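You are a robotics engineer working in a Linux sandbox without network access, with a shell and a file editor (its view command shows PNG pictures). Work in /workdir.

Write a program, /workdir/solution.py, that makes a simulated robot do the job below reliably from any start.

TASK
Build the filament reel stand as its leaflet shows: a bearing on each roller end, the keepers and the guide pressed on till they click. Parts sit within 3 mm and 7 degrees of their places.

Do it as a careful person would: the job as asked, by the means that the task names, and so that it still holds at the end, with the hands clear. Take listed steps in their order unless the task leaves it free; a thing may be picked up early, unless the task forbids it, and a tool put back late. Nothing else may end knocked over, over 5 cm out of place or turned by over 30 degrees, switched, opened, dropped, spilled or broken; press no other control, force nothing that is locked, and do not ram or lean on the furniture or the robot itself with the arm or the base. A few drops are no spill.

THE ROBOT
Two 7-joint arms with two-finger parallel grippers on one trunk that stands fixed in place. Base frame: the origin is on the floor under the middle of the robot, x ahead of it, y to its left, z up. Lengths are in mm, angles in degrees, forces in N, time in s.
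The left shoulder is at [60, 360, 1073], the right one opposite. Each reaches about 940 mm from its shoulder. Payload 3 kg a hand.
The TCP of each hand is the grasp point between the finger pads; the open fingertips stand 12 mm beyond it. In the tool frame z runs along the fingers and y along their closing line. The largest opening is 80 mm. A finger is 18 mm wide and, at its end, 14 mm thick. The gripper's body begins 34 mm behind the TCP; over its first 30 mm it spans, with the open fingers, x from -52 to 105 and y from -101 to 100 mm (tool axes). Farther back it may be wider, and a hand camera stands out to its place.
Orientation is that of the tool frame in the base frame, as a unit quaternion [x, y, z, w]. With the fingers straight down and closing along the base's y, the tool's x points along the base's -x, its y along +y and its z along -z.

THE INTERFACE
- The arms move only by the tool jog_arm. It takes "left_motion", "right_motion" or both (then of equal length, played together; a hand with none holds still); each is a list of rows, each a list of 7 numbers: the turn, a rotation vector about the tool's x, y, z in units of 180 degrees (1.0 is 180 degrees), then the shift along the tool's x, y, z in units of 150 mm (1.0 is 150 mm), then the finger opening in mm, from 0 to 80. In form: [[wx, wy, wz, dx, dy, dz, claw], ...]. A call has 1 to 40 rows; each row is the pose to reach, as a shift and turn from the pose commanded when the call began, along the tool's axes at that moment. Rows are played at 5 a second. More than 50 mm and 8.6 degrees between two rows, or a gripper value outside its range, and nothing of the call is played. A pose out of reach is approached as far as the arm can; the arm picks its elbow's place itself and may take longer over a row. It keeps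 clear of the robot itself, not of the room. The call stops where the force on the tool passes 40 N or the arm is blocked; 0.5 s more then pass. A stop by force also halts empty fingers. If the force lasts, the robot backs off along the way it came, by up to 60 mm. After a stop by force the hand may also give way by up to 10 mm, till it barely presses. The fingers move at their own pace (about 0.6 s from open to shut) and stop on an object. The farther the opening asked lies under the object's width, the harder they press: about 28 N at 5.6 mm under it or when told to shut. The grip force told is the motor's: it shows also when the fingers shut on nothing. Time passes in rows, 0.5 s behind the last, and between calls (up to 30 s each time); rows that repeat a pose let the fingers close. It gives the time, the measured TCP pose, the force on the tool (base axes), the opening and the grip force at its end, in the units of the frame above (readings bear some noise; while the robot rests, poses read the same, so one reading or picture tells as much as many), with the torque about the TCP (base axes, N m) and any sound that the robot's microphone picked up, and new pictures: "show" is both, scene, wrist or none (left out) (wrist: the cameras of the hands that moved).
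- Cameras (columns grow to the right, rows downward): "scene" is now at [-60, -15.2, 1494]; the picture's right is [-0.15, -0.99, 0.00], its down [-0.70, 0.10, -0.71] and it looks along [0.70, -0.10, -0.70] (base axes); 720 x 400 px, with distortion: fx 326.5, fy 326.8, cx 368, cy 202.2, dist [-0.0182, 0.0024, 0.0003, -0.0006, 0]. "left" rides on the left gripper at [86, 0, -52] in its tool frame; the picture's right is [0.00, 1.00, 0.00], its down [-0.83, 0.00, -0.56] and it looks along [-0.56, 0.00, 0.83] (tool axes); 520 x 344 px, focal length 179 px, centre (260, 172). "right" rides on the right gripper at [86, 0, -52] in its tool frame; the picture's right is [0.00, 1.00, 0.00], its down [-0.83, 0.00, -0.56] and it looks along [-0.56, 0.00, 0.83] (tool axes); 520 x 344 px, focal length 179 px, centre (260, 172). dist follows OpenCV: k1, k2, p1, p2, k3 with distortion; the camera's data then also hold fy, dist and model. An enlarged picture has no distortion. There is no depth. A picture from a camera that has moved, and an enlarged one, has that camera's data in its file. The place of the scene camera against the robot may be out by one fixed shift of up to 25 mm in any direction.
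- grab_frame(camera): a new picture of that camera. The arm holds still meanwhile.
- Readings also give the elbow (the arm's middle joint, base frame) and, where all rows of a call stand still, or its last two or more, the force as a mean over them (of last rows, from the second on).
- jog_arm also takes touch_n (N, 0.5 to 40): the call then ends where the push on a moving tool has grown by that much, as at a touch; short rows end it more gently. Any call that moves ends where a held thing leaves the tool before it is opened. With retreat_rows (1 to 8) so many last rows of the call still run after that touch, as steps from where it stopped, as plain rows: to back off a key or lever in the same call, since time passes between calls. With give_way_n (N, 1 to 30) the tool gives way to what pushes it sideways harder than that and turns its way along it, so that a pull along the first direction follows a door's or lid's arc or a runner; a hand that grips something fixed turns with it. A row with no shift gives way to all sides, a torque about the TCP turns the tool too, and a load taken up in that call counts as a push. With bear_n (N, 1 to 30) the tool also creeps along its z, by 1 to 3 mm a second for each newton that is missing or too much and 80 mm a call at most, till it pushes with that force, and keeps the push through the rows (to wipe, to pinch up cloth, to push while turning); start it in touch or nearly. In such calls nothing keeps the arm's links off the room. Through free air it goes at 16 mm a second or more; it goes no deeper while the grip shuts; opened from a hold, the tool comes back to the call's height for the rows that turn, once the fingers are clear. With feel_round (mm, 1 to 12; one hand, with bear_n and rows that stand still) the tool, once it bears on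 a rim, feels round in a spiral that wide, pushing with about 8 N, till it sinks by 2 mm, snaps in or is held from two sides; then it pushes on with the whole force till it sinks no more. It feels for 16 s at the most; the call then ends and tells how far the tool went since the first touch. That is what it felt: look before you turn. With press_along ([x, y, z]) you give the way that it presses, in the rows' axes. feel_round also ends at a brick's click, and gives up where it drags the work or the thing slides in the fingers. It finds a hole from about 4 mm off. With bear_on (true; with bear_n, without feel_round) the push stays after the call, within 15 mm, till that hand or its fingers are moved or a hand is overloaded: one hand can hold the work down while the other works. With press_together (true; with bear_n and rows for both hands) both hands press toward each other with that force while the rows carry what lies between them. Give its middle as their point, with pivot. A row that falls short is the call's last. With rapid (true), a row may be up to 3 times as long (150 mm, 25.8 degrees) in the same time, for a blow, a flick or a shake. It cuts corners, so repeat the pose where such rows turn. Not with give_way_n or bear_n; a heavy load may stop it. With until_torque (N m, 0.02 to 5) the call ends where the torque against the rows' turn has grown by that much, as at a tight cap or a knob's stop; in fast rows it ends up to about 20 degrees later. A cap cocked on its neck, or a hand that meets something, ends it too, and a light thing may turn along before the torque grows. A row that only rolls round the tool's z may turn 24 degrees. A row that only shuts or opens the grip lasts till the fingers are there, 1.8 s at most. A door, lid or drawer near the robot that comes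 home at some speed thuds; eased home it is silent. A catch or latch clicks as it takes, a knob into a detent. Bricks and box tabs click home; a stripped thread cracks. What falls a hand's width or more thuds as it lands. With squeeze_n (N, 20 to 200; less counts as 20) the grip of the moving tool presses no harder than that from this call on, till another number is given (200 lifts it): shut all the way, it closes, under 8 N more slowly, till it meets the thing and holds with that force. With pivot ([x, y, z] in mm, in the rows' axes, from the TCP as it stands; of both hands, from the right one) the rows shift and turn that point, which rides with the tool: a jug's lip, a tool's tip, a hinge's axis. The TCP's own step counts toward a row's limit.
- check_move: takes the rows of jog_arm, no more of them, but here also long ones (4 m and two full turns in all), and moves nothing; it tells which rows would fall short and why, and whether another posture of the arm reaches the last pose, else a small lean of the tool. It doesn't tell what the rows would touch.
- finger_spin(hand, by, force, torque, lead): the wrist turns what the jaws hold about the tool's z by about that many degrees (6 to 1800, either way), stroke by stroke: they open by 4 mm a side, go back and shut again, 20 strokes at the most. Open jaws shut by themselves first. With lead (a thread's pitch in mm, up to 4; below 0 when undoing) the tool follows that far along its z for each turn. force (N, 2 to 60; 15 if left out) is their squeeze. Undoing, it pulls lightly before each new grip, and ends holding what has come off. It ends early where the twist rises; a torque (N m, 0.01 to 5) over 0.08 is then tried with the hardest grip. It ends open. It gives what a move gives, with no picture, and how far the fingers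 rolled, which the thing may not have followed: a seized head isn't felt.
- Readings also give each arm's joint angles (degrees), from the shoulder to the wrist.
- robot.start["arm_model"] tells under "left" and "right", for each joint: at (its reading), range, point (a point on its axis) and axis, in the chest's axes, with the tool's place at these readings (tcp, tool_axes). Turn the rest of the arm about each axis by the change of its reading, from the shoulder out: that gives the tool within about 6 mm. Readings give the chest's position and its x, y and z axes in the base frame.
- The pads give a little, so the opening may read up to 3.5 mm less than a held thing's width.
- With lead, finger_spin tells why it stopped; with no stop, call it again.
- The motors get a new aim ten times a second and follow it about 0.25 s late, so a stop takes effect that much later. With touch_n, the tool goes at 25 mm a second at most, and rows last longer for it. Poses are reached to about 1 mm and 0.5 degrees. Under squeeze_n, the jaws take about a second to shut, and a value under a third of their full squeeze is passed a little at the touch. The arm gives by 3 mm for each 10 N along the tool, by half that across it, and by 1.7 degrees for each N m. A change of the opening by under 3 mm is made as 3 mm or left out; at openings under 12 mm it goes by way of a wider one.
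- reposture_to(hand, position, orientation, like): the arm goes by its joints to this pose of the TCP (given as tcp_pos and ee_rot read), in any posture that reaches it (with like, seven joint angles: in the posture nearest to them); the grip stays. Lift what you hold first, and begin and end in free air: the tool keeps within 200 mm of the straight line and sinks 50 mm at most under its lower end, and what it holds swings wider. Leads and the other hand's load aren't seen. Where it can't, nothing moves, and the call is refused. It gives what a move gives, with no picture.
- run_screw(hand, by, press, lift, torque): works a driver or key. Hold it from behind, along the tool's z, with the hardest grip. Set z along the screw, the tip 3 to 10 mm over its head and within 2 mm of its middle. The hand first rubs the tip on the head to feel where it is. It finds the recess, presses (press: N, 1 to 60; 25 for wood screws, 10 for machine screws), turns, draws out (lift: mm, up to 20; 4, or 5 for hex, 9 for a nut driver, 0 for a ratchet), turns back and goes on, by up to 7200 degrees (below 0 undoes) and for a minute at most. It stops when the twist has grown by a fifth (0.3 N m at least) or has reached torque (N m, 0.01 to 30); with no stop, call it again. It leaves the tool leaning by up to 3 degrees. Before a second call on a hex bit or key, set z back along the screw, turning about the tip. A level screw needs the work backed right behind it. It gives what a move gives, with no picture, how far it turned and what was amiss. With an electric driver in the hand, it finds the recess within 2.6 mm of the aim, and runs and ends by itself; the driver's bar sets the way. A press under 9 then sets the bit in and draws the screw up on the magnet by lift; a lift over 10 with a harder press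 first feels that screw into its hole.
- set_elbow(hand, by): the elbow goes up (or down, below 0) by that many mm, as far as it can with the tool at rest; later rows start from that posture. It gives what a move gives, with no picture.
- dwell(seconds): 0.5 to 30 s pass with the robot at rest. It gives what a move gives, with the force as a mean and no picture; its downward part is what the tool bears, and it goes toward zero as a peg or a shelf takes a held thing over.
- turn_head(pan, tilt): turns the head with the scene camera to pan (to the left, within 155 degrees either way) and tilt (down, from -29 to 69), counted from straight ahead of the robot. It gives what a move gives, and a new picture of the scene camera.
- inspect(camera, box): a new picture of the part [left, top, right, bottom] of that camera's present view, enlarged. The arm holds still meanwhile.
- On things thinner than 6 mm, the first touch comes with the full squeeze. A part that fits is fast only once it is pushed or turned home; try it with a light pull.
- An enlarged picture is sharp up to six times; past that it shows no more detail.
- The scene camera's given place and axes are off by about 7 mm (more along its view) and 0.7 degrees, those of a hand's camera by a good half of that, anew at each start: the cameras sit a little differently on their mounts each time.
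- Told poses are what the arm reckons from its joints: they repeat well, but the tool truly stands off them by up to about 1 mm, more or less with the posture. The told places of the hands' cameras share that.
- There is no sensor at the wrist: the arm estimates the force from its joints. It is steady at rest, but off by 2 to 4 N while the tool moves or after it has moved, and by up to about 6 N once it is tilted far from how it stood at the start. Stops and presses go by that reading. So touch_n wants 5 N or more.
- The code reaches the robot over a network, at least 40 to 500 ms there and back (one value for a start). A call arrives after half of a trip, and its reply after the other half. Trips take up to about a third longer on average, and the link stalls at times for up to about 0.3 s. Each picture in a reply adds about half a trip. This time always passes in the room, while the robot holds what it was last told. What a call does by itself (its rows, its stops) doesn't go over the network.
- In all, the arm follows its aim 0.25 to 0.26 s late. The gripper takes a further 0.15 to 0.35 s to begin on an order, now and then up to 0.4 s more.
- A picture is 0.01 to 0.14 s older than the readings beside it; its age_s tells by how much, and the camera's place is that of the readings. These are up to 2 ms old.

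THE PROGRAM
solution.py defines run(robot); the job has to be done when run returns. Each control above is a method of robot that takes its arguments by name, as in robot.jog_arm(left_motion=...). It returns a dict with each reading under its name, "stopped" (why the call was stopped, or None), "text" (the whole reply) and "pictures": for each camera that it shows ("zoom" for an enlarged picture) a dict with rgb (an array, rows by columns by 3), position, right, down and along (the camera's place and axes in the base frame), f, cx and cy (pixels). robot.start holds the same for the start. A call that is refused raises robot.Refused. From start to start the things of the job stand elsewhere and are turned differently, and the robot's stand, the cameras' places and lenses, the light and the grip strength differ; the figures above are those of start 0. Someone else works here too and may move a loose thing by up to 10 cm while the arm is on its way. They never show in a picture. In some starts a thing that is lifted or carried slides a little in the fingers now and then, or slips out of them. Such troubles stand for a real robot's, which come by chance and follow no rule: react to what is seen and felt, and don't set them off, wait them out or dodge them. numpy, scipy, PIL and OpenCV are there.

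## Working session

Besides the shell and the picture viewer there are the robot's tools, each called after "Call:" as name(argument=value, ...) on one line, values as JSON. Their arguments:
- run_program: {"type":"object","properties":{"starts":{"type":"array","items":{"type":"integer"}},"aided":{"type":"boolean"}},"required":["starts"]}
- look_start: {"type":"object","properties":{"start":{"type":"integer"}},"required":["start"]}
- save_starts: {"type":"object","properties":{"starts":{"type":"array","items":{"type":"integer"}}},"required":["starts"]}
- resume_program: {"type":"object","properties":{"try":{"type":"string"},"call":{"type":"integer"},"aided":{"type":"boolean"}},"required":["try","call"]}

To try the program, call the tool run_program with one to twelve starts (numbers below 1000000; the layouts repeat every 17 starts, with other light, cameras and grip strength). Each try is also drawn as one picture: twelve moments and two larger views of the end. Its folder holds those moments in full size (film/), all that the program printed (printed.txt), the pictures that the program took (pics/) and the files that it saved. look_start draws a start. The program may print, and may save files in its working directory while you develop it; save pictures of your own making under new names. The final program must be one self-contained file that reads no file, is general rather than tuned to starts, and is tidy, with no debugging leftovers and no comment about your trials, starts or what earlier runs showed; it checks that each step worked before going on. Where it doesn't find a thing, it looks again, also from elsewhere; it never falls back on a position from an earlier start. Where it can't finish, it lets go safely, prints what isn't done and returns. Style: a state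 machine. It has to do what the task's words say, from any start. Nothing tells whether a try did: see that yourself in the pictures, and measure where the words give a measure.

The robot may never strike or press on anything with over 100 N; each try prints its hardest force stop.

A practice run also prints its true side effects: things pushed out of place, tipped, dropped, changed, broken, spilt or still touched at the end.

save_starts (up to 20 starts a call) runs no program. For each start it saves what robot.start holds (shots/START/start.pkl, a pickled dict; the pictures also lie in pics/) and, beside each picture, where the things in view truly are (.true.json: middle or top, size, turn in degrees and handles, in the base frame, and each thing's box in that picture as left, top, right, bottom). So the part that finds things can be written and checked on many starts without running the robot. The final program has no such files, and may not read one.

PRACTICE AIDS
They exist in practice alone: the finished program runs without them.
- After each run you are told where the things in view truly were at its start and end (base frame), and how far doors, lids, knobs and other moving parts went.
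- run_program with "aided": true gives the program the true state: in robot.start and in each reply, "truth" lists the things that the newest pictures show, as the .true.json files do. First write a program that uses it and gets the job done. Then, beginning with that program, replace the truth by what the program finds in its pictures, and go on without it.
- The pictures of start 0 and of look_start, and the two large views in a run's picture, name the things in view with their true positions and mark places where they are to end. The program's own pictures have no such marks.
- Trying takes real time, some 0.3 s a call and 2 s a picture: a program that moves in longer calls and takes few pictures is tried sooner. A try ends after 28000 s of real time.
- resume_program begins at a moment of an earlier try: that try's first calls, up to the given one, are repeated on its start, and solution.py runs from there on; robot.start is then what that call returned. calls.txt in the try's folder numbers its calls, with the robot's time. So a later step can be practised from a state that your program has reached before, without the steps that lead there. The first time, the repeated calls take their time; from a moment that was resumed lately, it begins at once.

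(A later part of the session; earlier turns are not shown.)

View /workdir/view/a.png

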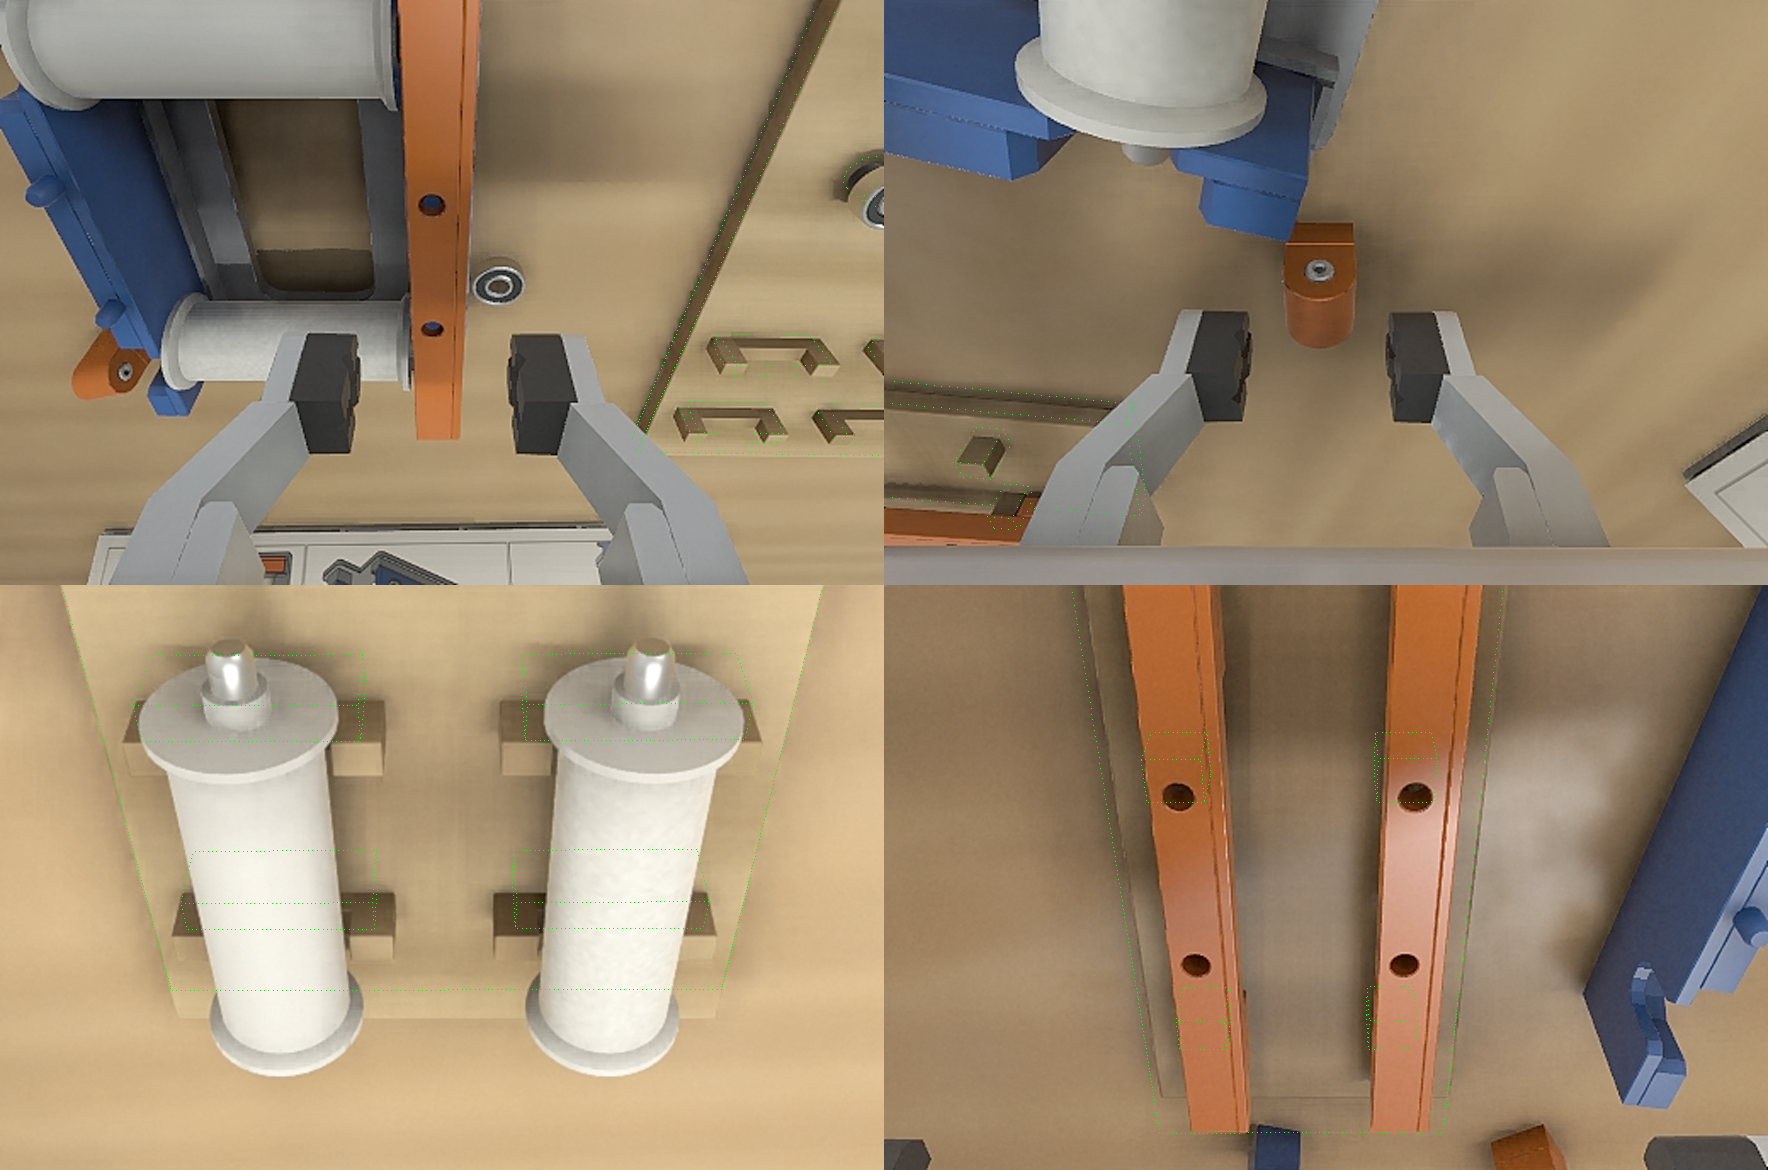

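```bash
cd /workdir && ls -la . src exp tools && cat src/a_math.py src/b_shape.py
```

```text
.:
total 56
drwxr-xr-x 10 agent agent  4096 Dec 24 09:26 .
drwxr-xr-x 22 root  root   4096 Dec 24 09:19 ..
drwxr-xr-x  2 agent agent  4096 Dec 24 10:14 exp
drwxr-xr-x  2 agent agent  4096 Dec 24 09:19 pics
drwxr-xr-x 28 agent agent  4096 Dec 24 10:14 runs
drwxr-xr-x 19 agent agent  4096 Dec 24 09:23 shots
-rw-r--r--  1 agent agent 15639 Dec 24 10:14 solution.py
drwxr-xr-x  2 agent agent  4096 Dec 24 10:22 src
drwxr-xr-x  3 agent agent  4096 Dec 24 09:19 start0
drwxr-xr-x  2 agent agent  4096 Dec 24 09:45 tools
drwxr-xr-x  2 agent agent  4096 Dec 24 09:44 view

exp:
total 104
drwxr-xr-x  2 agent agent 4096 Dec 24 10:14 .
drwxr-xr-x 10 agent agent 4096 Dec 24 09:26 ..
-rw-r--r--  1 agent agent 2271 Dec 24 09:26 base0.py
-rw-r--r--  1 agent agent 1717 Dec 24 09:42 collect1.py
-rw-r--r--  1 agent agent 1822 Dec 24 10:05 fing.py
-rw-r--r--  1 agent agent 2545 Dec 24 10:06 fing2.py
-rw-r--r--  1 agent agent 4184 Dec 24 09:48 hand0.py
-rw-r--r--  1 agent agent  962 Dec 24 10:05 lib.py
-rw-r--r--  1 agent agent 2486 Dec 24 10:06 m2.py
-rw-r--r--  1 agent agent 5936 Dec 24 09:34 measure.py
-rw-r--r--  1 agent agent 3255 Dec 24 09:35 models.py
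-rw-r--r--  1 agent agent  448 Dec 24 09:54 off.py
-rw-r--r--  1 agent agent 1001 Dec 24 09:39 t2.py
-rw-r--r--  1 agent agent 1238 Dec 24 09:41 t3.py
-rw-r--r--  1 agent agent 1035 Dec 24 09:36 t_kin.py
-rw-r--r--  1 agent agent 1205 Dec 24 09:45 x1.py
-rw-r--r--  1 agent agent 1309 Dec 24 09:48 x2.py
-rw-r--r--  1 agent agent  824 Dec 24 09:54 x3.py
-rw-r--r--  1 agent agent  753 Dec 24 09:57 x4.py
-rw-r--r--  1 agent agent  593 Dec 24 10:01 x5.py
-rw-r--r--  1 agent agent  543 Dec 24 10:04 x6.py
-rw-r--r--  1 agent agent 1241 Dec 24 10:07 x7.py
-rw-r--r--  1 agent agent 1578 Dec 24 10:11 x8.py
-rw-r--r--  1 agent agent 1292 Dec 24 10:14 x9.py

src:
total 52
drwxr-xr-x  2 agent agent  4096 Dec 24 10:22 .
drwxr-xr-x 10 agent agent  4096 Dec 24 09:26 ..
-rw-r--r--  1 agent agent  2289 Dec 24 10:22 a_math.py
-rw-r--r--  1 agent agent  7587 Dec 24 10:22 b_shape.py
-rw-r--r--  1 agent agent  7369 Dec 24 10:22 c_parts.py
-rw-r--r--  1 agent agent 10042 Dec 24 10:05 d_view.py
-rw-r--r--  1 agent agent  3099 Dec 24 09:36 e_kin.py
-rw-r--r--  1 agent agent  6503 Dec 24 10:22 f_hand.py

tools:
total 28
drwxr-xr-x  2 agent agent 4096 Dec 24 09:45 .
drwxr-xr-x 10 agent agent 4096 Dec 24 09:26 ..
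-rwxr-xr-x  1 agent agent  101 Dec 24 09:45 bx.sh
-rw-r--r--  1 agent agent 1529 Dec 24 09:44 layouts.py
-rw-r--r--  1 agent agent  777 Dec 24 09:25 mont.py
-rw-r--r--  1 agent agent  379 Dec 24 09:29 ms.py
-rw-r--r--  1 agent agent  912 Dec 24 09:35 rect.py
"""Builds the filament reel stand: cheeks, rollers, bearings, keepers, post and guide."""

import functools
import itertools
from dataclasses import dataclass, field

import cv2
import numpy as np
from scipy.spatial import cKDTree
from scipy.spatial.transform import Rotation


# ---------------------------------------------------------------- poses (4 x 4; mm and degrees)

def shift(x=0.0, y=0.0, z=0.0):
    pose = np.eye(4)
    pose[:3, 3] = x, y, z
    return pose


def turn(x=0.0, y=0.0, z=0.0):
    """The pose that turns by this rotation vector."""
    pose = np.eye(4)
    pose[:3, :3] = cv2.Rodrigues(np.radians([float(x), float(y), float(z)]))[0]
    return pose


def inverse(pose):
    back = np.eye(4)
    back[:3, :3] = pose[:3, :3].T
    back[:3, 3] = -pose[:3, :3].T @ pose[:3, 3]
    return back


def apply(pose, points):
    return np.asarray(points, float) @ pose[:3, :3].T + pose[:3, 3]


def place_of(pose):
    return pose[:3, 3].copy()


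def turn_of(pose):
    return Rotation.from_matrix(pose[:3, :3]).as_rotvec(degrees=True)


def heading(vector):
    return float(np.degrees(np.arctan2(vector[1], vector[0])))


def wrap(angle):
    return (angle + 180.0) % 360.0 - 180.0


def length(vector):
    return np.linalg.norm(vector, axis=-1)


def unit(vector):
    vector = np.asarray(vector, float)
    return vector / np.maximum(length(vector), 1e-12)[..., None]


def angle_between(a, b):
    return float(np.degrees(np.arccos(np.clip(unit(a) @ unit(b), -1.0, 1.0))))


def apart(a, b):
    """The distance and the angle between two poses."""
    return float(length(a[:3, 3] - b[:3, 3])), float(length(turn_of(inverse(a) @ b)))


def nudged(pose, step):
    """The pose shifted by step[:3] and turned about its own origin by step[3:], in outer axes."""
    moved = turn(*step[3:]) @ pose
    moved[:3, 3] = pose[:3, 3] + step[:3]
    return moved


def step_between(a, b):
    """The step that nudges pose a into pose b."""
    return np.r_[b[:3, 3] - a[:3, 3], turn_of(b @ inverse(a))]


def between(a, b, share):
    return nudged(a, share * step_between(a, b))


def pose_from(axes, place):
    pose = shift(*place)
    pose[:3, :3] = Rotation.from_matrix(np.transpose(axes)).as_matrix()
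    return pose


UP = np.array([0.0, 0.0, 1.0])
DOWN = turn(y=180)


# ---------------------------------------------------------------- solid shapes

def loft(rings, caps=(True, True)):
    """The faces of a solid through these rings, which run anticlockwise seen from its last end."""
    rings = [np.asarray(ring, float) for ring in rings]
    faces = []
    for low, high in zip(rings, rings[1:]):
        faces += [[np.array([low[i - 1], low[i], high[i], high[i - 1]])] for i in range(len(low))]
    return faces + [[rings[0][::-1]]] * caps[0] + [[rings[-1]]] * caps[1]


def level(outline, z):
    return np.c_[outline, np.full(len(outline), z)]


def rectangle(half_x, half_y, z):
    return level([(-half_x, -half_y), (half_x, -half_y), (half_x, half_y), (-half_x, half_y)], z)


def arc(x, y, radius, first, last, count):
    angles = np.radians(np.linspace(first, last, count))
    return list(zip(x + radius * np.cos(angles), y + radius * np.sin(angles)))


def lathe(profile, count=32, caps=(True, True)):
    return loft([level(arc(0, 0, r, 0, 360, count + 1)[:-1], z) for r, z in profile], caps)


def placed(pose, faces):
    return [[apply(pose, loop) for loop in face] for face in faces]


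def block(x, y, z):
    outline = [(x[0], y[0]), (x[1], y[0]), (x[1], y[1]), (x[0], y[1])]
    return loft([level(outline, z[0]), level(outline, z[1])])


def slab(outline, y_from, y_to):
    """An anticlockwise outline in (x, z), drawn out along y."""
    return placed(turn(x=90), loft([level(outline, -y_to), level(outline, -y_from)]))


def plate(loops, z_from, z_to):
    """An anticlockwise outline followed by clockwise holes, drawn out along z."""
    faces = [[level(loop, z_to) for loop in loops], [level(loop[::-1], z_from) for loop in loops]]
    for loop in loops:
        faces += loft([level(loop, z_from), level(loop, z_to)], (False, False))
    return faces


def box_corners(low, high):
    return np.array(list(itertools.product(*zip(low, high))), float)


def spaced_along(tails, heads, spans, spacing):
    """Evenly spaced points along segments of these spans, and the segments' directions."""
    ends = np.cumsum(spans)
    marks = np.arange(spacing / 2, spans.sum(), spacing)
    segment = np.minimum(np.searchsorted(ends, marks), len(ends) - 1)
    back = (ends[segment] - marks) / spans[segment]
    return heads[segment] - back[:, None] * (heads - tails)[segment], unit(heads - tails)[segment]


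class Wires:
    """Bare edges, given as (tail, head) pairs, that hide nothing."""

    def __init__(self, segments):
        self.tails, self.heads = np.array(segments, float).transpose(1, 0, 2)

    def edge_points(self, eye, spacing):
        spans = length(unit(self.heads - eye) - unit(self.tails - eye))
        return spaced_along(self.tails, self.heads, spans, spacing)

    def hides(self, eye, points):
        return np.zeros(len(points), bool)


def circles(radii, z):
    rings = [level(arc(0, 0, radius, 0, 360, 49), z) for radius in radii]
    return Wires([pair for ring in rings for pair in zip(ring, ring[1:])])


class Group:
    """Several (shape, pose) pairs taken as one rigid shape."""

    def __init__(self, members):
        self.members = [(shape, pose, inverse(pose)) for shape, pose in members]

    def edge_points(self, eye, spacing):
        points, ways = [], []
        for shape, pose, back in self.members:
            own_points, own_ways = shape.edge_points(apply(back, eye), spacing)
            points.append(apply(pose, own_points))
            ways.append(own_ways @ pose[:3, :3].T)
        return np.vstack(points), np.vstack(ways)

    def hides(self, eye, points):
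        return np.any([shape.hides(apply(back, eye), apply(back, points))
                       for shape, _, back in self.members], 0)


class Shape:
    """Flat faces (each a list of loops), with the edges that a camera can see of them."""

    def __init__(self, faces):
        self.normals = unit([np.cross(f[0], np.roll(f[0], -1, 0)).sum(0) for f in faces])
        self.offsets = np.array([n @ f[0].mean(0) for n, f in zip(self.normals, faces)])
        self.tails = np.vstack([loop for f in faces for loop in f])
        self.heads = np.vstack([np.roll(loop, -1, 0) for f in faces for loop in f])
        self.owner = np.concatenate([[i] * len(loop) for i, f in enumerate(faces) for loop in f])
        waiting, pairs = {}, []
        for i, (tail, head) in enumerate(zip(self.tails.round(3), self.heads.round(3))):
            twin = waiting.pop((tuple(head), tuple(tail)), None)
            if twin is None:
                waiting[tuple(tail), tuple(head)] = i
            else:
                pairs.append((i, twin))
        pairs = np.array(pairs)
        self.edges, self.sides = pairs[:, 0], self.owner[pairs]
        bend = (self.normals[self.sides[:, 0]] * self.normals[self.sides[:, 1]]).sum(1)
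        self.sharp = bend < np.cos(np.radians(40))
        self.low, self.high = self.tails.min(0), self.tails.max(0)
        self.middle, self.corners = (self.low + self.high) / 2, box_corners(self.low, self.high)
        self.vertices = np.unique(self.tails.round(2), axis=0)

    def cloud(self):
        """Points a few millimetres apart on all edges and on the upper side."""
        points = spaced_along(self.tails, self.heads, length(self.heads - self.tails), 2.0)[0]
        eye = self.middle + 900 * UP
        grid = np.mgrid[self.low[0]:self.high[0]:7, self.low[1]:self.high[1]:7].reshape(2, -1).T
        rays = level(grid, self.middle[2]) - eye
        shares = self.ray_shares(eye, eye + rays)
        met = shares < np.inf
        points = np.vstack([self.vertices, points, eye + rays[met] * shares[met, None]])
        return points[np.unique(points // 4, axis=0, return_index=True)[1]]

    def edge_points(self, eye, spacing):
        """Points on the edges that face the eye, this many radians apart, and their directions."""
        front = (self.normals @ eye > self.offsets)[self.sides]
        edges = self.edges[(front[:, 0] != front[:, 1]) | (self.sharp & front[:, 0])]
        tails, heads = self.tails[edges], self.heads[edges]
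        return spaced_along(tails, heads, length(unit(heads - eye) - unit(tails - eye)), spacing)

    def hides(self, eye, points):
        """Which of the points lie behind a face, seen from the eye."""
        return self.ray_shares(eye, points) < 1 - 0.4 / length(points - eye)

    def ray_shares(self, eye, points):
        """At what share of the way from the eye to each point its ray meets the shape."""
        height = self.normals @ eye - self.offsets
        sides = np.flatnonzero(height[self.owner] > 0)
        faces, firsts, owner = np.unique(self.owner[sides], return_index=True, return_inverse=True)
        rays = (points - eye).astype(np.float32)
        if not len(sides):
            return np.full(len(rays), np.inf)
        tails, heads = self.tails[sides] - eye, self.heads[sides] - eye
        with np.errstate(divide="ignore", invalid="ignore"):
            share = (-height[faces] / (rays @ self.normals[faces].T)).astype(np.float32)
            across = unit(np.cross(self.normals[faces], (0.31, 0.53, 0.79)))
            hit = (share * (rays @ across.T.astype(np.float32)))[:, owner]
            rises = hit >= (tails * across[owner]).sum(1).astype(np.float32)
            spans = rises != (hit >= (heads * across[owner]).sum(1).astype(np.float32))
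            beside = (rays @ np.cross(tails, heads).T.astype(np.float32) > 0) == rises
            inside = np.logical_xor.reduceat(spans & beside, firsts, axis=1) & (share > 0)
        return np.where(inside, share, np.inf).min(1)
```

```bash
cd /workdir && cat src/c_parts.py src/d_view.py
```

```text
# ---------------------------------------------------------------- the parts of the kit

TABLE = 740.0


def base_shape():
    """On its feet, the middle of the plate at the origin, the socket's tab toward +x."""
    def rounded(x, y, radius, quarters):
        signs = [(-1, -1), (1, -1), (1, 1), (-1, 1)]
        return [point for q in quarters
                for point in arc(signs[q][0] * (x - radius), signs[q][1] * (y - radius), radius,
                                 180 + 90 * q, 270 + 90 * q, 5)]

    def well(x, y, top):
        return loft([rectangle(x + wider, y + wider, z) for wider, z in
                     [(3.5, 8), (3.5, top), (1.35, top), (0, top - 3), (0, 8.02)]])

    outline = (rounded(88, 61.7, 6, (0, 1)) + [(88, -19)] + rounded(122, 19, 6, (1, 2))
               + [(88, 19)] + rounded(88, 61.7, 6, (2, 3)))
    faces = plate([outline, rounded(62, 24, 10, range(4))[::-1]], 2.3, 8)
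    for y in (-48, 48):
        faces += placed(shift(y=y), well(80.4, 6.3, 17))
    return Shape(faces + placed(shift(106), well(7.28, 7.28, 22)))


def cheek_shape():
    """Upright, with the bearing pockets toward +y."""
    def outline(half_width, height):
        points = [(-80, 0.1), (80, 0.1), (80, 39.9)]
        for x in (55, -55):
            points += [(x + half_width + 1.9, 39.9), (x + half_width, 36.9)]
            points += arc(x, height, half_width / np.cos(np.radians(15)), -15, -165, 6)
            points += [(x - half_width, 36.9), (x - half_width - 1.9, 39.9)]
        return points + [(-80, 39.9)]

    faces = slab(outline(6.27, 25.85), -6, -2.4) + slab(outline(11.28, 25.55), -2.39, 6)
    for x in (-22, 22):
        faces += placed(shift(x), lathe([(2.97, 39.9), (2.97, 45.75), (2, 47)], 16))
    return Shape(faces)


def roller_shape():
    half = [(14, 37), (17, 38.9), (17, 41), (5.8, 41), (5.8, 46.3), (3.9, 46.3), (3.9, 52.5),
            (2.7, 54)]
    return Shape(lathe([(radius, -z) for radius, z in half[::-1]] + half, 24))


def bearing_shape():
    half = [(11, 3.4), (9.5, 3.4), (9.5, 3.3), (6.1, 3.3), (6.1, 3.4), (4.1, 3.4)]
    lower = [(radius, -z) for radius, z in half[::-1]]
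    return Shape(lathe(lower + half + lower[:1], 32, (False, False)))


def keeper_shape():
    """The underside between its holes at the origin, the tabs toward +y."""
    holes = [arc(x, 0, 3.28, 360, 0, 17)[:-1] for x in (-22, 22)]
    faces = plate([[(-80, -6), (80, -6), (80, 9.27), (-80, 9.27)], *holes], 0, 8.5)
    for x in (-55, 55):
        faces += block((x - 12.1, x + 12.1), (6.4, 9.27), (-7.1, -0.01))
    return Shape(faces)


def post_shape():
    return Shape(loft([rectangle(half, half, z) for half, z in
                       [(7, 0), (7, 45.9), (4.05, 45.9), (4.05, 51.2), (3.1, 54)]]))


def guide_shape():
    """Upright, with the eyelet along x."""
    body = placed(turn(z=90), slab([(-9, 0), (9, 0)] + arc(0, 18.8, 9, 0, 180, 13), -9, 9))
    return Shape(body + placed(shift(z=19.2) @ turn(y=90), lathe([(3.55, -9.9), (3.55, 9.9)], 16)))


def roller_board_shape():
    faces = block((-130, 130), (-68, 68), (0, 8))
    for x, y in itertools.product((-105, -50), (-32, 32)):
        faces += placed(shift(x, y), lathe([(7, 8), (7, 18), (3.7, 18), (3.7, 24)], 12))
    for x, y in itertools.product((37, 87), (-35, 35)):
        faces += block((x - 4, x + 4), (y - 20, y + 20), (8, 24))
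    return Shape(faces)


def keeper_board_shape():
    faces = block((-88, 88), (-42, 42), (0, 8))
    for x, y in itertools.product((-36, 36), (-24, 24)):
        faces += block((x - 5, x + 5), (y - 6, y + 6), (8, 20.5))
    return Shape(faces)


@dataclass(eq=False)
class Grasp:
    """The tool's pose in a part's frame. Not every grasp that moves a part can also seat it."""
    pose: np.ndarray
    width: float
    cost: float
    seats: bool = True
    by_corner: bool = False


def grasp_fan(frame, width, tilts, cost=0.0, steepest=50):
    """Grasps at the frame's origin that close along its y and lean about it, away from its z."""
    return [Grasp(frame @ DOWN @ turn(y=tilt), width, cost + abs(tilt) / 15, abs(tilt) <= steepest)
            for tilt in tilts]


@dataclass(eq=False)
class Kind:
    """A sort of part.

    twins: the turns that leave it looking the same; rests: the turns in which it can lie, the
    usual one first; perch: the height of its origin on its board; entry: how deep it goes home.
    """
    name: str
    shape: Shape
    colour: str = ""
    twins: list = field(default_factory=lambda: [turn()])
    rests: list = field(default_factory=lambda: [turn()])
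    grasps: list = field(default_factory=list)
    perch: float = 0.0
    entry: float = 0.0
    press: float = 0.0
    clicks: bool = False

    @property
    def is_round(self):
        return len(self.twins) > 4

    def lying(self, rest, floor=TABLE):
        return shift(z=floor - apply(rest, self.shape.vertices)[:, 2].min()) @ rest


HALF_TURNS = [turn(), turn(z=180)]
ALL_ROUND = [turn(z=z) @ turn(x=x) for x in (0, 180) for z in range(0, 360, 15)]
ON_SIDES = [turn(x=90), turn(x=-90)]
LEANS = (0, 10, -10, 20, -20, 30, -30, 40, 50)
ALL_LEANS = LEANS + (-40, 60, -60, 75, -75, 90, -90, 120, -120, 135, -135)
PAD_CORNER = np.array([-8.5, 0.0, 11.3])
CORNER_BITE = 2.4

BASE = Kind("base", base_shape(), "grey")
CHEEK = Kind("cheek", cheek_shape(), "blue", rests=[turn(), *ON_SIDES], entry=9, press=10)
ROLLER = Kind("roller", roller_shape(), "white", ALL_ROUND, [turn(y=90)], perch=30, entry=20)
BEARING = Kind("bearing", bearing_shape(), "black", ALL_ROUND, [turn(), turn(y=90)], perch=21.5)
KEEPER = Kind("keeper", keeper_shape(), "orange", perch=20.5, entry=7.1, press=30, clicks=True,
              rests=[turn(), turn(x=30), *ON_SIDES, turn(x=180)])
POST = Kind("post", post_shape(), "blue", [turn(z=z) for z in range(0, 360, 90)],
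            [turn(), turn(y=90)], entry=14, press=10)
GUIDE = Kind("guide", guide_shape(), "orange", HALF_TURNS, [turn(), turn(x=90), turn(y=87)],
             entry=8, press=26, clicks=True)
ROLLER_BOARD = Kind("roller board", roller_board_shape())
KEEPER_BOARD = Kind("keeper board", keeper_board_shape())

for half_turn in HALF_TURNS:
    for along in (0, -34, 34):
        CHEEK.grasps += grasp_fan(shift(along, 0, 35) @ half_turn, 12, LEANS, abs(along) / 20)
    KEEPER.grasps += grasp_fan(shift(0, 1.6, 12) @ half_turn, 15.3, LEANS)
ROLLER.grasps += grasp_fan(turn(y=-90) @ shift(z=3), 28, LEANS)
POST.grasps += grasp_fan(shift(z=41), 14, ALL_LEANS, steepest=60)
GUIDE.grasps += grasp_fan(shift(z=14), 18, ALL_LEANS, steepest=60)
GUIDE.grasps += grasp_fan(shift(z=14) @ turn(z=90), 18.5, ALL_LEANS, 1.5, steepest=60)
BEARING.grasps += grasp_fan(shift(z=10), 22, LEANS[:5], steepest=-1)
BEARING.grasps += [Grasp(shift(z=3.5 - CORNER_BITE) @ DOWN @ turn(y=tilt) @ shift(*-PAD_CORNER),
                         22, abs(tilt - 55) / 5, by_corner=True) for tilt in (55, 50, 60)]

# The leaflet's steps: a kind of part, and its places in the base's frame.
STEPS = [
    (CHEEK, [side @ shift(0, 48, 8) for side in HALF_TURNS]),
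    (ROLLER, [shift(x, 0, 33.6) @ turn(z=90) @ turn(y=90) for x in (-55, 55)]),
    (BEARING, [side @ shift(x, 50.2, 33.6) @ turn(z=90) @ turn(y=90)
               for side in HALF_TURNS for x in (-55, 55)]),
    (KEEPER, [side @ shift(0, 48, 48) for side in HALF_TURNS]),
    (POST, [shift(106, 0, 8)]),
    (GUIDE, [shift(106, 0, 54)]),
]


# ---------------------------------------------------------------- fitting shapes to pictures

def find_edges(rgb):
    """The places (to a fraction of a pixel) and the normals of a picture's edges."""
    smooth = cv2.GaussianBlur(rgb.astype(np.float32), (0, 0), 1.0)
    gx, gy = cv2.Scharr(smooth, -1, 1, 0) / 32, cv2.Scharr(smooth, -1, 0, 1) / 32
    xx, xy, yy = (gx * gx).mean(2), (gx * gy).mean(2), (gy * gy).mean(2)
    slope = np.sqrt((xx + yy) / 2 + np.hypot((xx - yy) / 2, xy))
    angle = 0.5 * np.arctan2(2 * xy, xx - yy)
    normal = np.dstack([np.cos(angle), np.sin(angle)])
    grid = np.dstack(np.meshgrid(*map(np.arange, slope.shape[::-1]))).astype(np.float32)
    ahead, behind = (cv2.remap(slope, grid + way * normal, None, cv2.INTER_LINEAR)
                     for way in (1, -1))
    contrast = slope / np.sqrt(smooth.mean(2) + 40)
    peak = (slope > ahead) & (slope >= behind) & (contrast > max(0.08, 2.6 * np.median(contrast)))
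    peak[:2] = peak[-2:] = peak[:, :2] = peak[:, -2:] = False
    offset = 0.5 * (behind - ahead)[peak] / (behind - 2 * slope + ahead - 1e-6)[peak]
    return grid[peak] + offset[:, None] * normal[peak], normal[peak]


def edge_keys(spots, normals):
    """Coordinates in which edges are close only where they also run the same way."""
    x, y = normals.T
    return np.c_[spots, 4 * (x * x - y * y), 8 * x * y]


def sectors(normals):
    return np.arctan2(normals[:, 1], normals[:, 0]) * 8 / np.pi % 8


class View:
    """A picture with its camera's pose, and the (shape, pose) pairs that may hide things in it."""

    def __init__(self, picture, pose, covers=()):
        self.rgb, self.pose, self.covers = picture["rgb"], pose, list(covers)
        self.eye, self.focal = place_of(pose), picture["f"]
        self.centre = np.array([picture["cx"], picture["cy"]]) - 0.5
        self.size = np.array(self.rgb.shape[1::-1])
        spots, normals = find_edges(self.rgb)
        self.spots, self.normals = np.vstack([spots, (0, 0)]), np.vstack([normals, (1, 0)])
        self.tree = cKDTree(edge_keys(self.spots, self.normals))
        self.gaps = np.array([self.gap_map(sector) for sector in range(8)])

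    def gap_map(self, sector):
        """For each pixel, the distance to the next edge that runs this way."""
        alike = np.abs((sectors(self.normals) - sector + 4) % 8 - 4) < 1
        free = np.ones(self.rgb.shape[:2], np.uint8)
        free[tuple(self.spots[alike].round().astype(int).T[::-1])] = 0
        return cv2.distanceTransform(free, cv2.DIST_L2, 3)

    def pixels(self, points):
        local = apply(inverse(self.pose), points)
        return self.centre + self.focal * local[..., :2] / np.maximum(local[..., 2:], 1.0)

    def rays(self, pixels):
        flat = (np.asarray(pixels, float) - self.centre) / self.focal
        return np.concatenate([flat, np.ones_like(flat[..., :1])], -1) @ self.pose[:3, :3].T

    def on_level(self, pixels, z):
        rays = self.rays(pixels)
        return self.eye + rays * (z - self.eye[2]) / np.minimum(rays[..., 2:], -1e-3)

    def frames(self, points):
        pixels = self.pixels(points)
        return ((pixels > 2) & (pixels < self.size - 3)).all(-1)

    def shows(self, points, covers=()):
        """Which of the points are in the picture and not hidden."""
        seen = self.frames(points)
        for shape, pose in [*covers, *self.covers]:
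            back = inverse(pose)
            seen[seen] = ~shape.hides(apply(back, self.eye), apply(back, points[seen]))
        return seen


class Outline:
    """The edge points of a shape that a view should show, in the shape's own frame."""

    def __init__(self, view, shape, pose, covers, count):
        self.view = view
        points, ways = shape.edge_points(apply(inverse(pose), view.eye), 2.5 / view.focal)
        inside = np.flatnonzero(view.frames(apply(pose, points)))
        tried = inside[::max(1, len(inside) // (2 * count))]
        seen = tried[view.shows(apply(pose, points[tried]), [(shape, pose), *covers])]
        self.pixel_length = 2.5 * len(seen) * len(inside) / max(1, len(tried))
        self.points, self.ways = points[seen], ways[seen]
        self.sectors = sectors(self.drawn(pose)[1]).round().astype(int) % 8
        self.weights = np.bincount(self.sectors, minlength=8)[self.sectors] ** -0.5
        self.weights /= max(self.weights.sum(), 1e-9)

    def drawn(self, pose):
        pixels = self.view.pixels(apply(pose, self.points))
        run = unit(self.view.pixels(apply(pose, self.points + 0.1 * self.ways)) - pixels)
        return pixels, run[:, ::-1] * (-1, 1)

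    def misfits(self, poses, reach):
        """For many poses at once, how far the outline lies from edges: 0 on them, 1 beyond reach."""
        view = self.view
        local = (inverse(view.pose) @ poses)[:, :3].astype(np.float32)
        local = local @ np.c_[self.points, np.ones(len(self.points))].T.astype(np.float32)
        scale = np.float32(view.focal) / np.maximum(local[:, 2], 1)
        column, row = (np.clip(local[:, i] * scale + np.float32(view.centre[i] + 0.5),
                               0, view.size[i] - 1).astype(np.int32) for i in (0, 1))
        return np.minimum(view.gaps[self.sectors, row, column], reach) @ self.weights / reach

    def matched(self, pose, frame):
        """Each point's signed distance to its edge, and how a step in the frame changes that."""
        view = self.view
        pixels, normals = self.drawn(pose)
        nearest = view.tree.query(edge_keys(pixels, normals))[1]
        offsets = view.spots[nearest] - pixels
        gaps = (offsets * normals).sum(1)
        astray = (np.abs((view.normals[nearest] * normals).sum(1)) < 0.9)
        gaps[astray | (length(offsets) > 1.3 * np.abs(gaps) + 1.5)] = 1e3
        points = apply(pose, self.points)
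        depth = np.maximum((points - view.eye) @ view.pose[:3, 2], 1.0)
        pull = np.c_[normals * view.focal, -(normals * (pixels - view.centre)).sum(1)]
        pull = pull / depth[:, None] @ view.pose[:3, :3].T @ frame[:3, :3]
        return gaps, np.c_[pull, np.radians(np.cross(apply(inverse(frame), points), pull))]


class Fit:
    """Seeks a rigid thing near a guess, in one or more (view, shape) sights.

    The spread gives the guess's doubt as shifts along and turns about the axes of the frame.
    The score is the share of the outline that was found as edges.
    """

    def __init__(self, sights, guess, spread, frame=None, covers=(), effort=12000):
        self.guess, self.spread = guess, np.array(spread, float)
        self.frame = shift(*place_of(guess)) if frame is None else frame
        self.pose, self.score, self.merit, self.stray = guess, 0.0, 0.0, 0.0
        if not self.trace(sights, covers, 70):
            return
        starts, reach = self.search(effort)
        steps = [self.refine(start, np.geomspace(1.5 * reach, 2, 7)) for start in starts]
        step = max(steps, key=lambda step: self.support(step) - self.penalty(step))
        self.pose = self.posed(step)
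        if self.trace(sights, covers, 350):
            step = self.refine(step, (3, 2.5, 2, 2, 2))
            self.pose, self.score = self.posed(step), self.support(step)
            self.merit, self.stray = self.score - self.penalty(step), length(step / self.spread)

    def trace(self, sights, covers, count):
        outlines = [Outline(view, shape, self.pose, covers, count) for view, shape in sights]
        self.outlines = [outline for outline in outlines if outline.pixel_length > 30]
        self.pixel_length = sum(outline.pixel_length for outline in self.outlines)
        return bool(self.outlines)

    def posed(self, steps):
        moves = np.broadcast_to(np.eye(4), steps.shape[:-1] + (4, 4)).copy()
        moves[..., :3, :3] = Rotation.from_rotvec(steps[..., 3:], degrees=True).as_matrix()
        moves[..., :3, 3] = steps[..., :3]
        return self.frame @ moves @ inverse(self.frame) @ self.guess

    def penalty(self, steps):
        return 0.004 * length(steps / self.spread) ** 2

    def matched(self, step):
        pose, frame = self.posed(step), self.frame @ shift(*step[:3])
        gaps, rates = zip(*[outline.matched(pose, frame) for outline in self.outlines])
        weights = np.concatenate([outline.weights for outline in self.outlines])
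        return np.concatenate(gaps), np.vstack(rates) * self.spread, weights / weights.sum()

    def search(self, effort):
        """The most promising steps on a grid over the whole spread, and the grid's width."""
        _, rates, weights = self.matched(np.zeros(6))
        _, sways, ways = np.linalg.svd(rates * np.sqrt(weights)[:, None], full_matrices=False)
        pitch = 1.5
        while np.prod(2 * np.round(2.7 * sways / pitch) + 1) > 2 * effort:
            pitch *= 1.1
        ticks = [np.arange(-n, n + 1) for n in np.round(2.7 * sways / pitch)]
        cells = np.stack(np.meshgrid(*ticks), -1).reshape(-1, 6)
        cells = cells[length(cells * pitch / (sways + 1e-9)) < 3.4]
        steps = cells * pitch / (sways + 1e-9) @ ways * self.spread
        reach, poses = max(3.0, 1.6 * pitch), self.posed(steps)
        costs = np.mean([outline.misfits(poses, reach) for outline in self.outlines], 0)
        costs += self.penalty(steps)
        starts = []
        while len(starts) < 3 + effort // 2000 and costs.min() < np.inf:
            best = costs.argmin()
            starts.append(steps[best])
            costs[length(cells - cells[best]) < 1.8] = np.inf
        return starts, reach

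    def refine(self, step, gates):
        for gate in gates:
            gaps, rates, weights = self.matched(step)
            weights = weights * np.maximum(1 - (gaps / gate) ** 2, 0) ** 2 * 600 / gate ** 2
            pull = rates.T @ (weights * gaps) - step / self.spread
            step = step + np.linalg.solve(rates.T * weights @ rates + np.eye(6), pull) * self.spread
        return step

    def support(self, step):
        gaps, _, weights = self.matched(step)
        return float(np.maximum(1 - (gaps / 2) ** 2, 0) @ weights)
```

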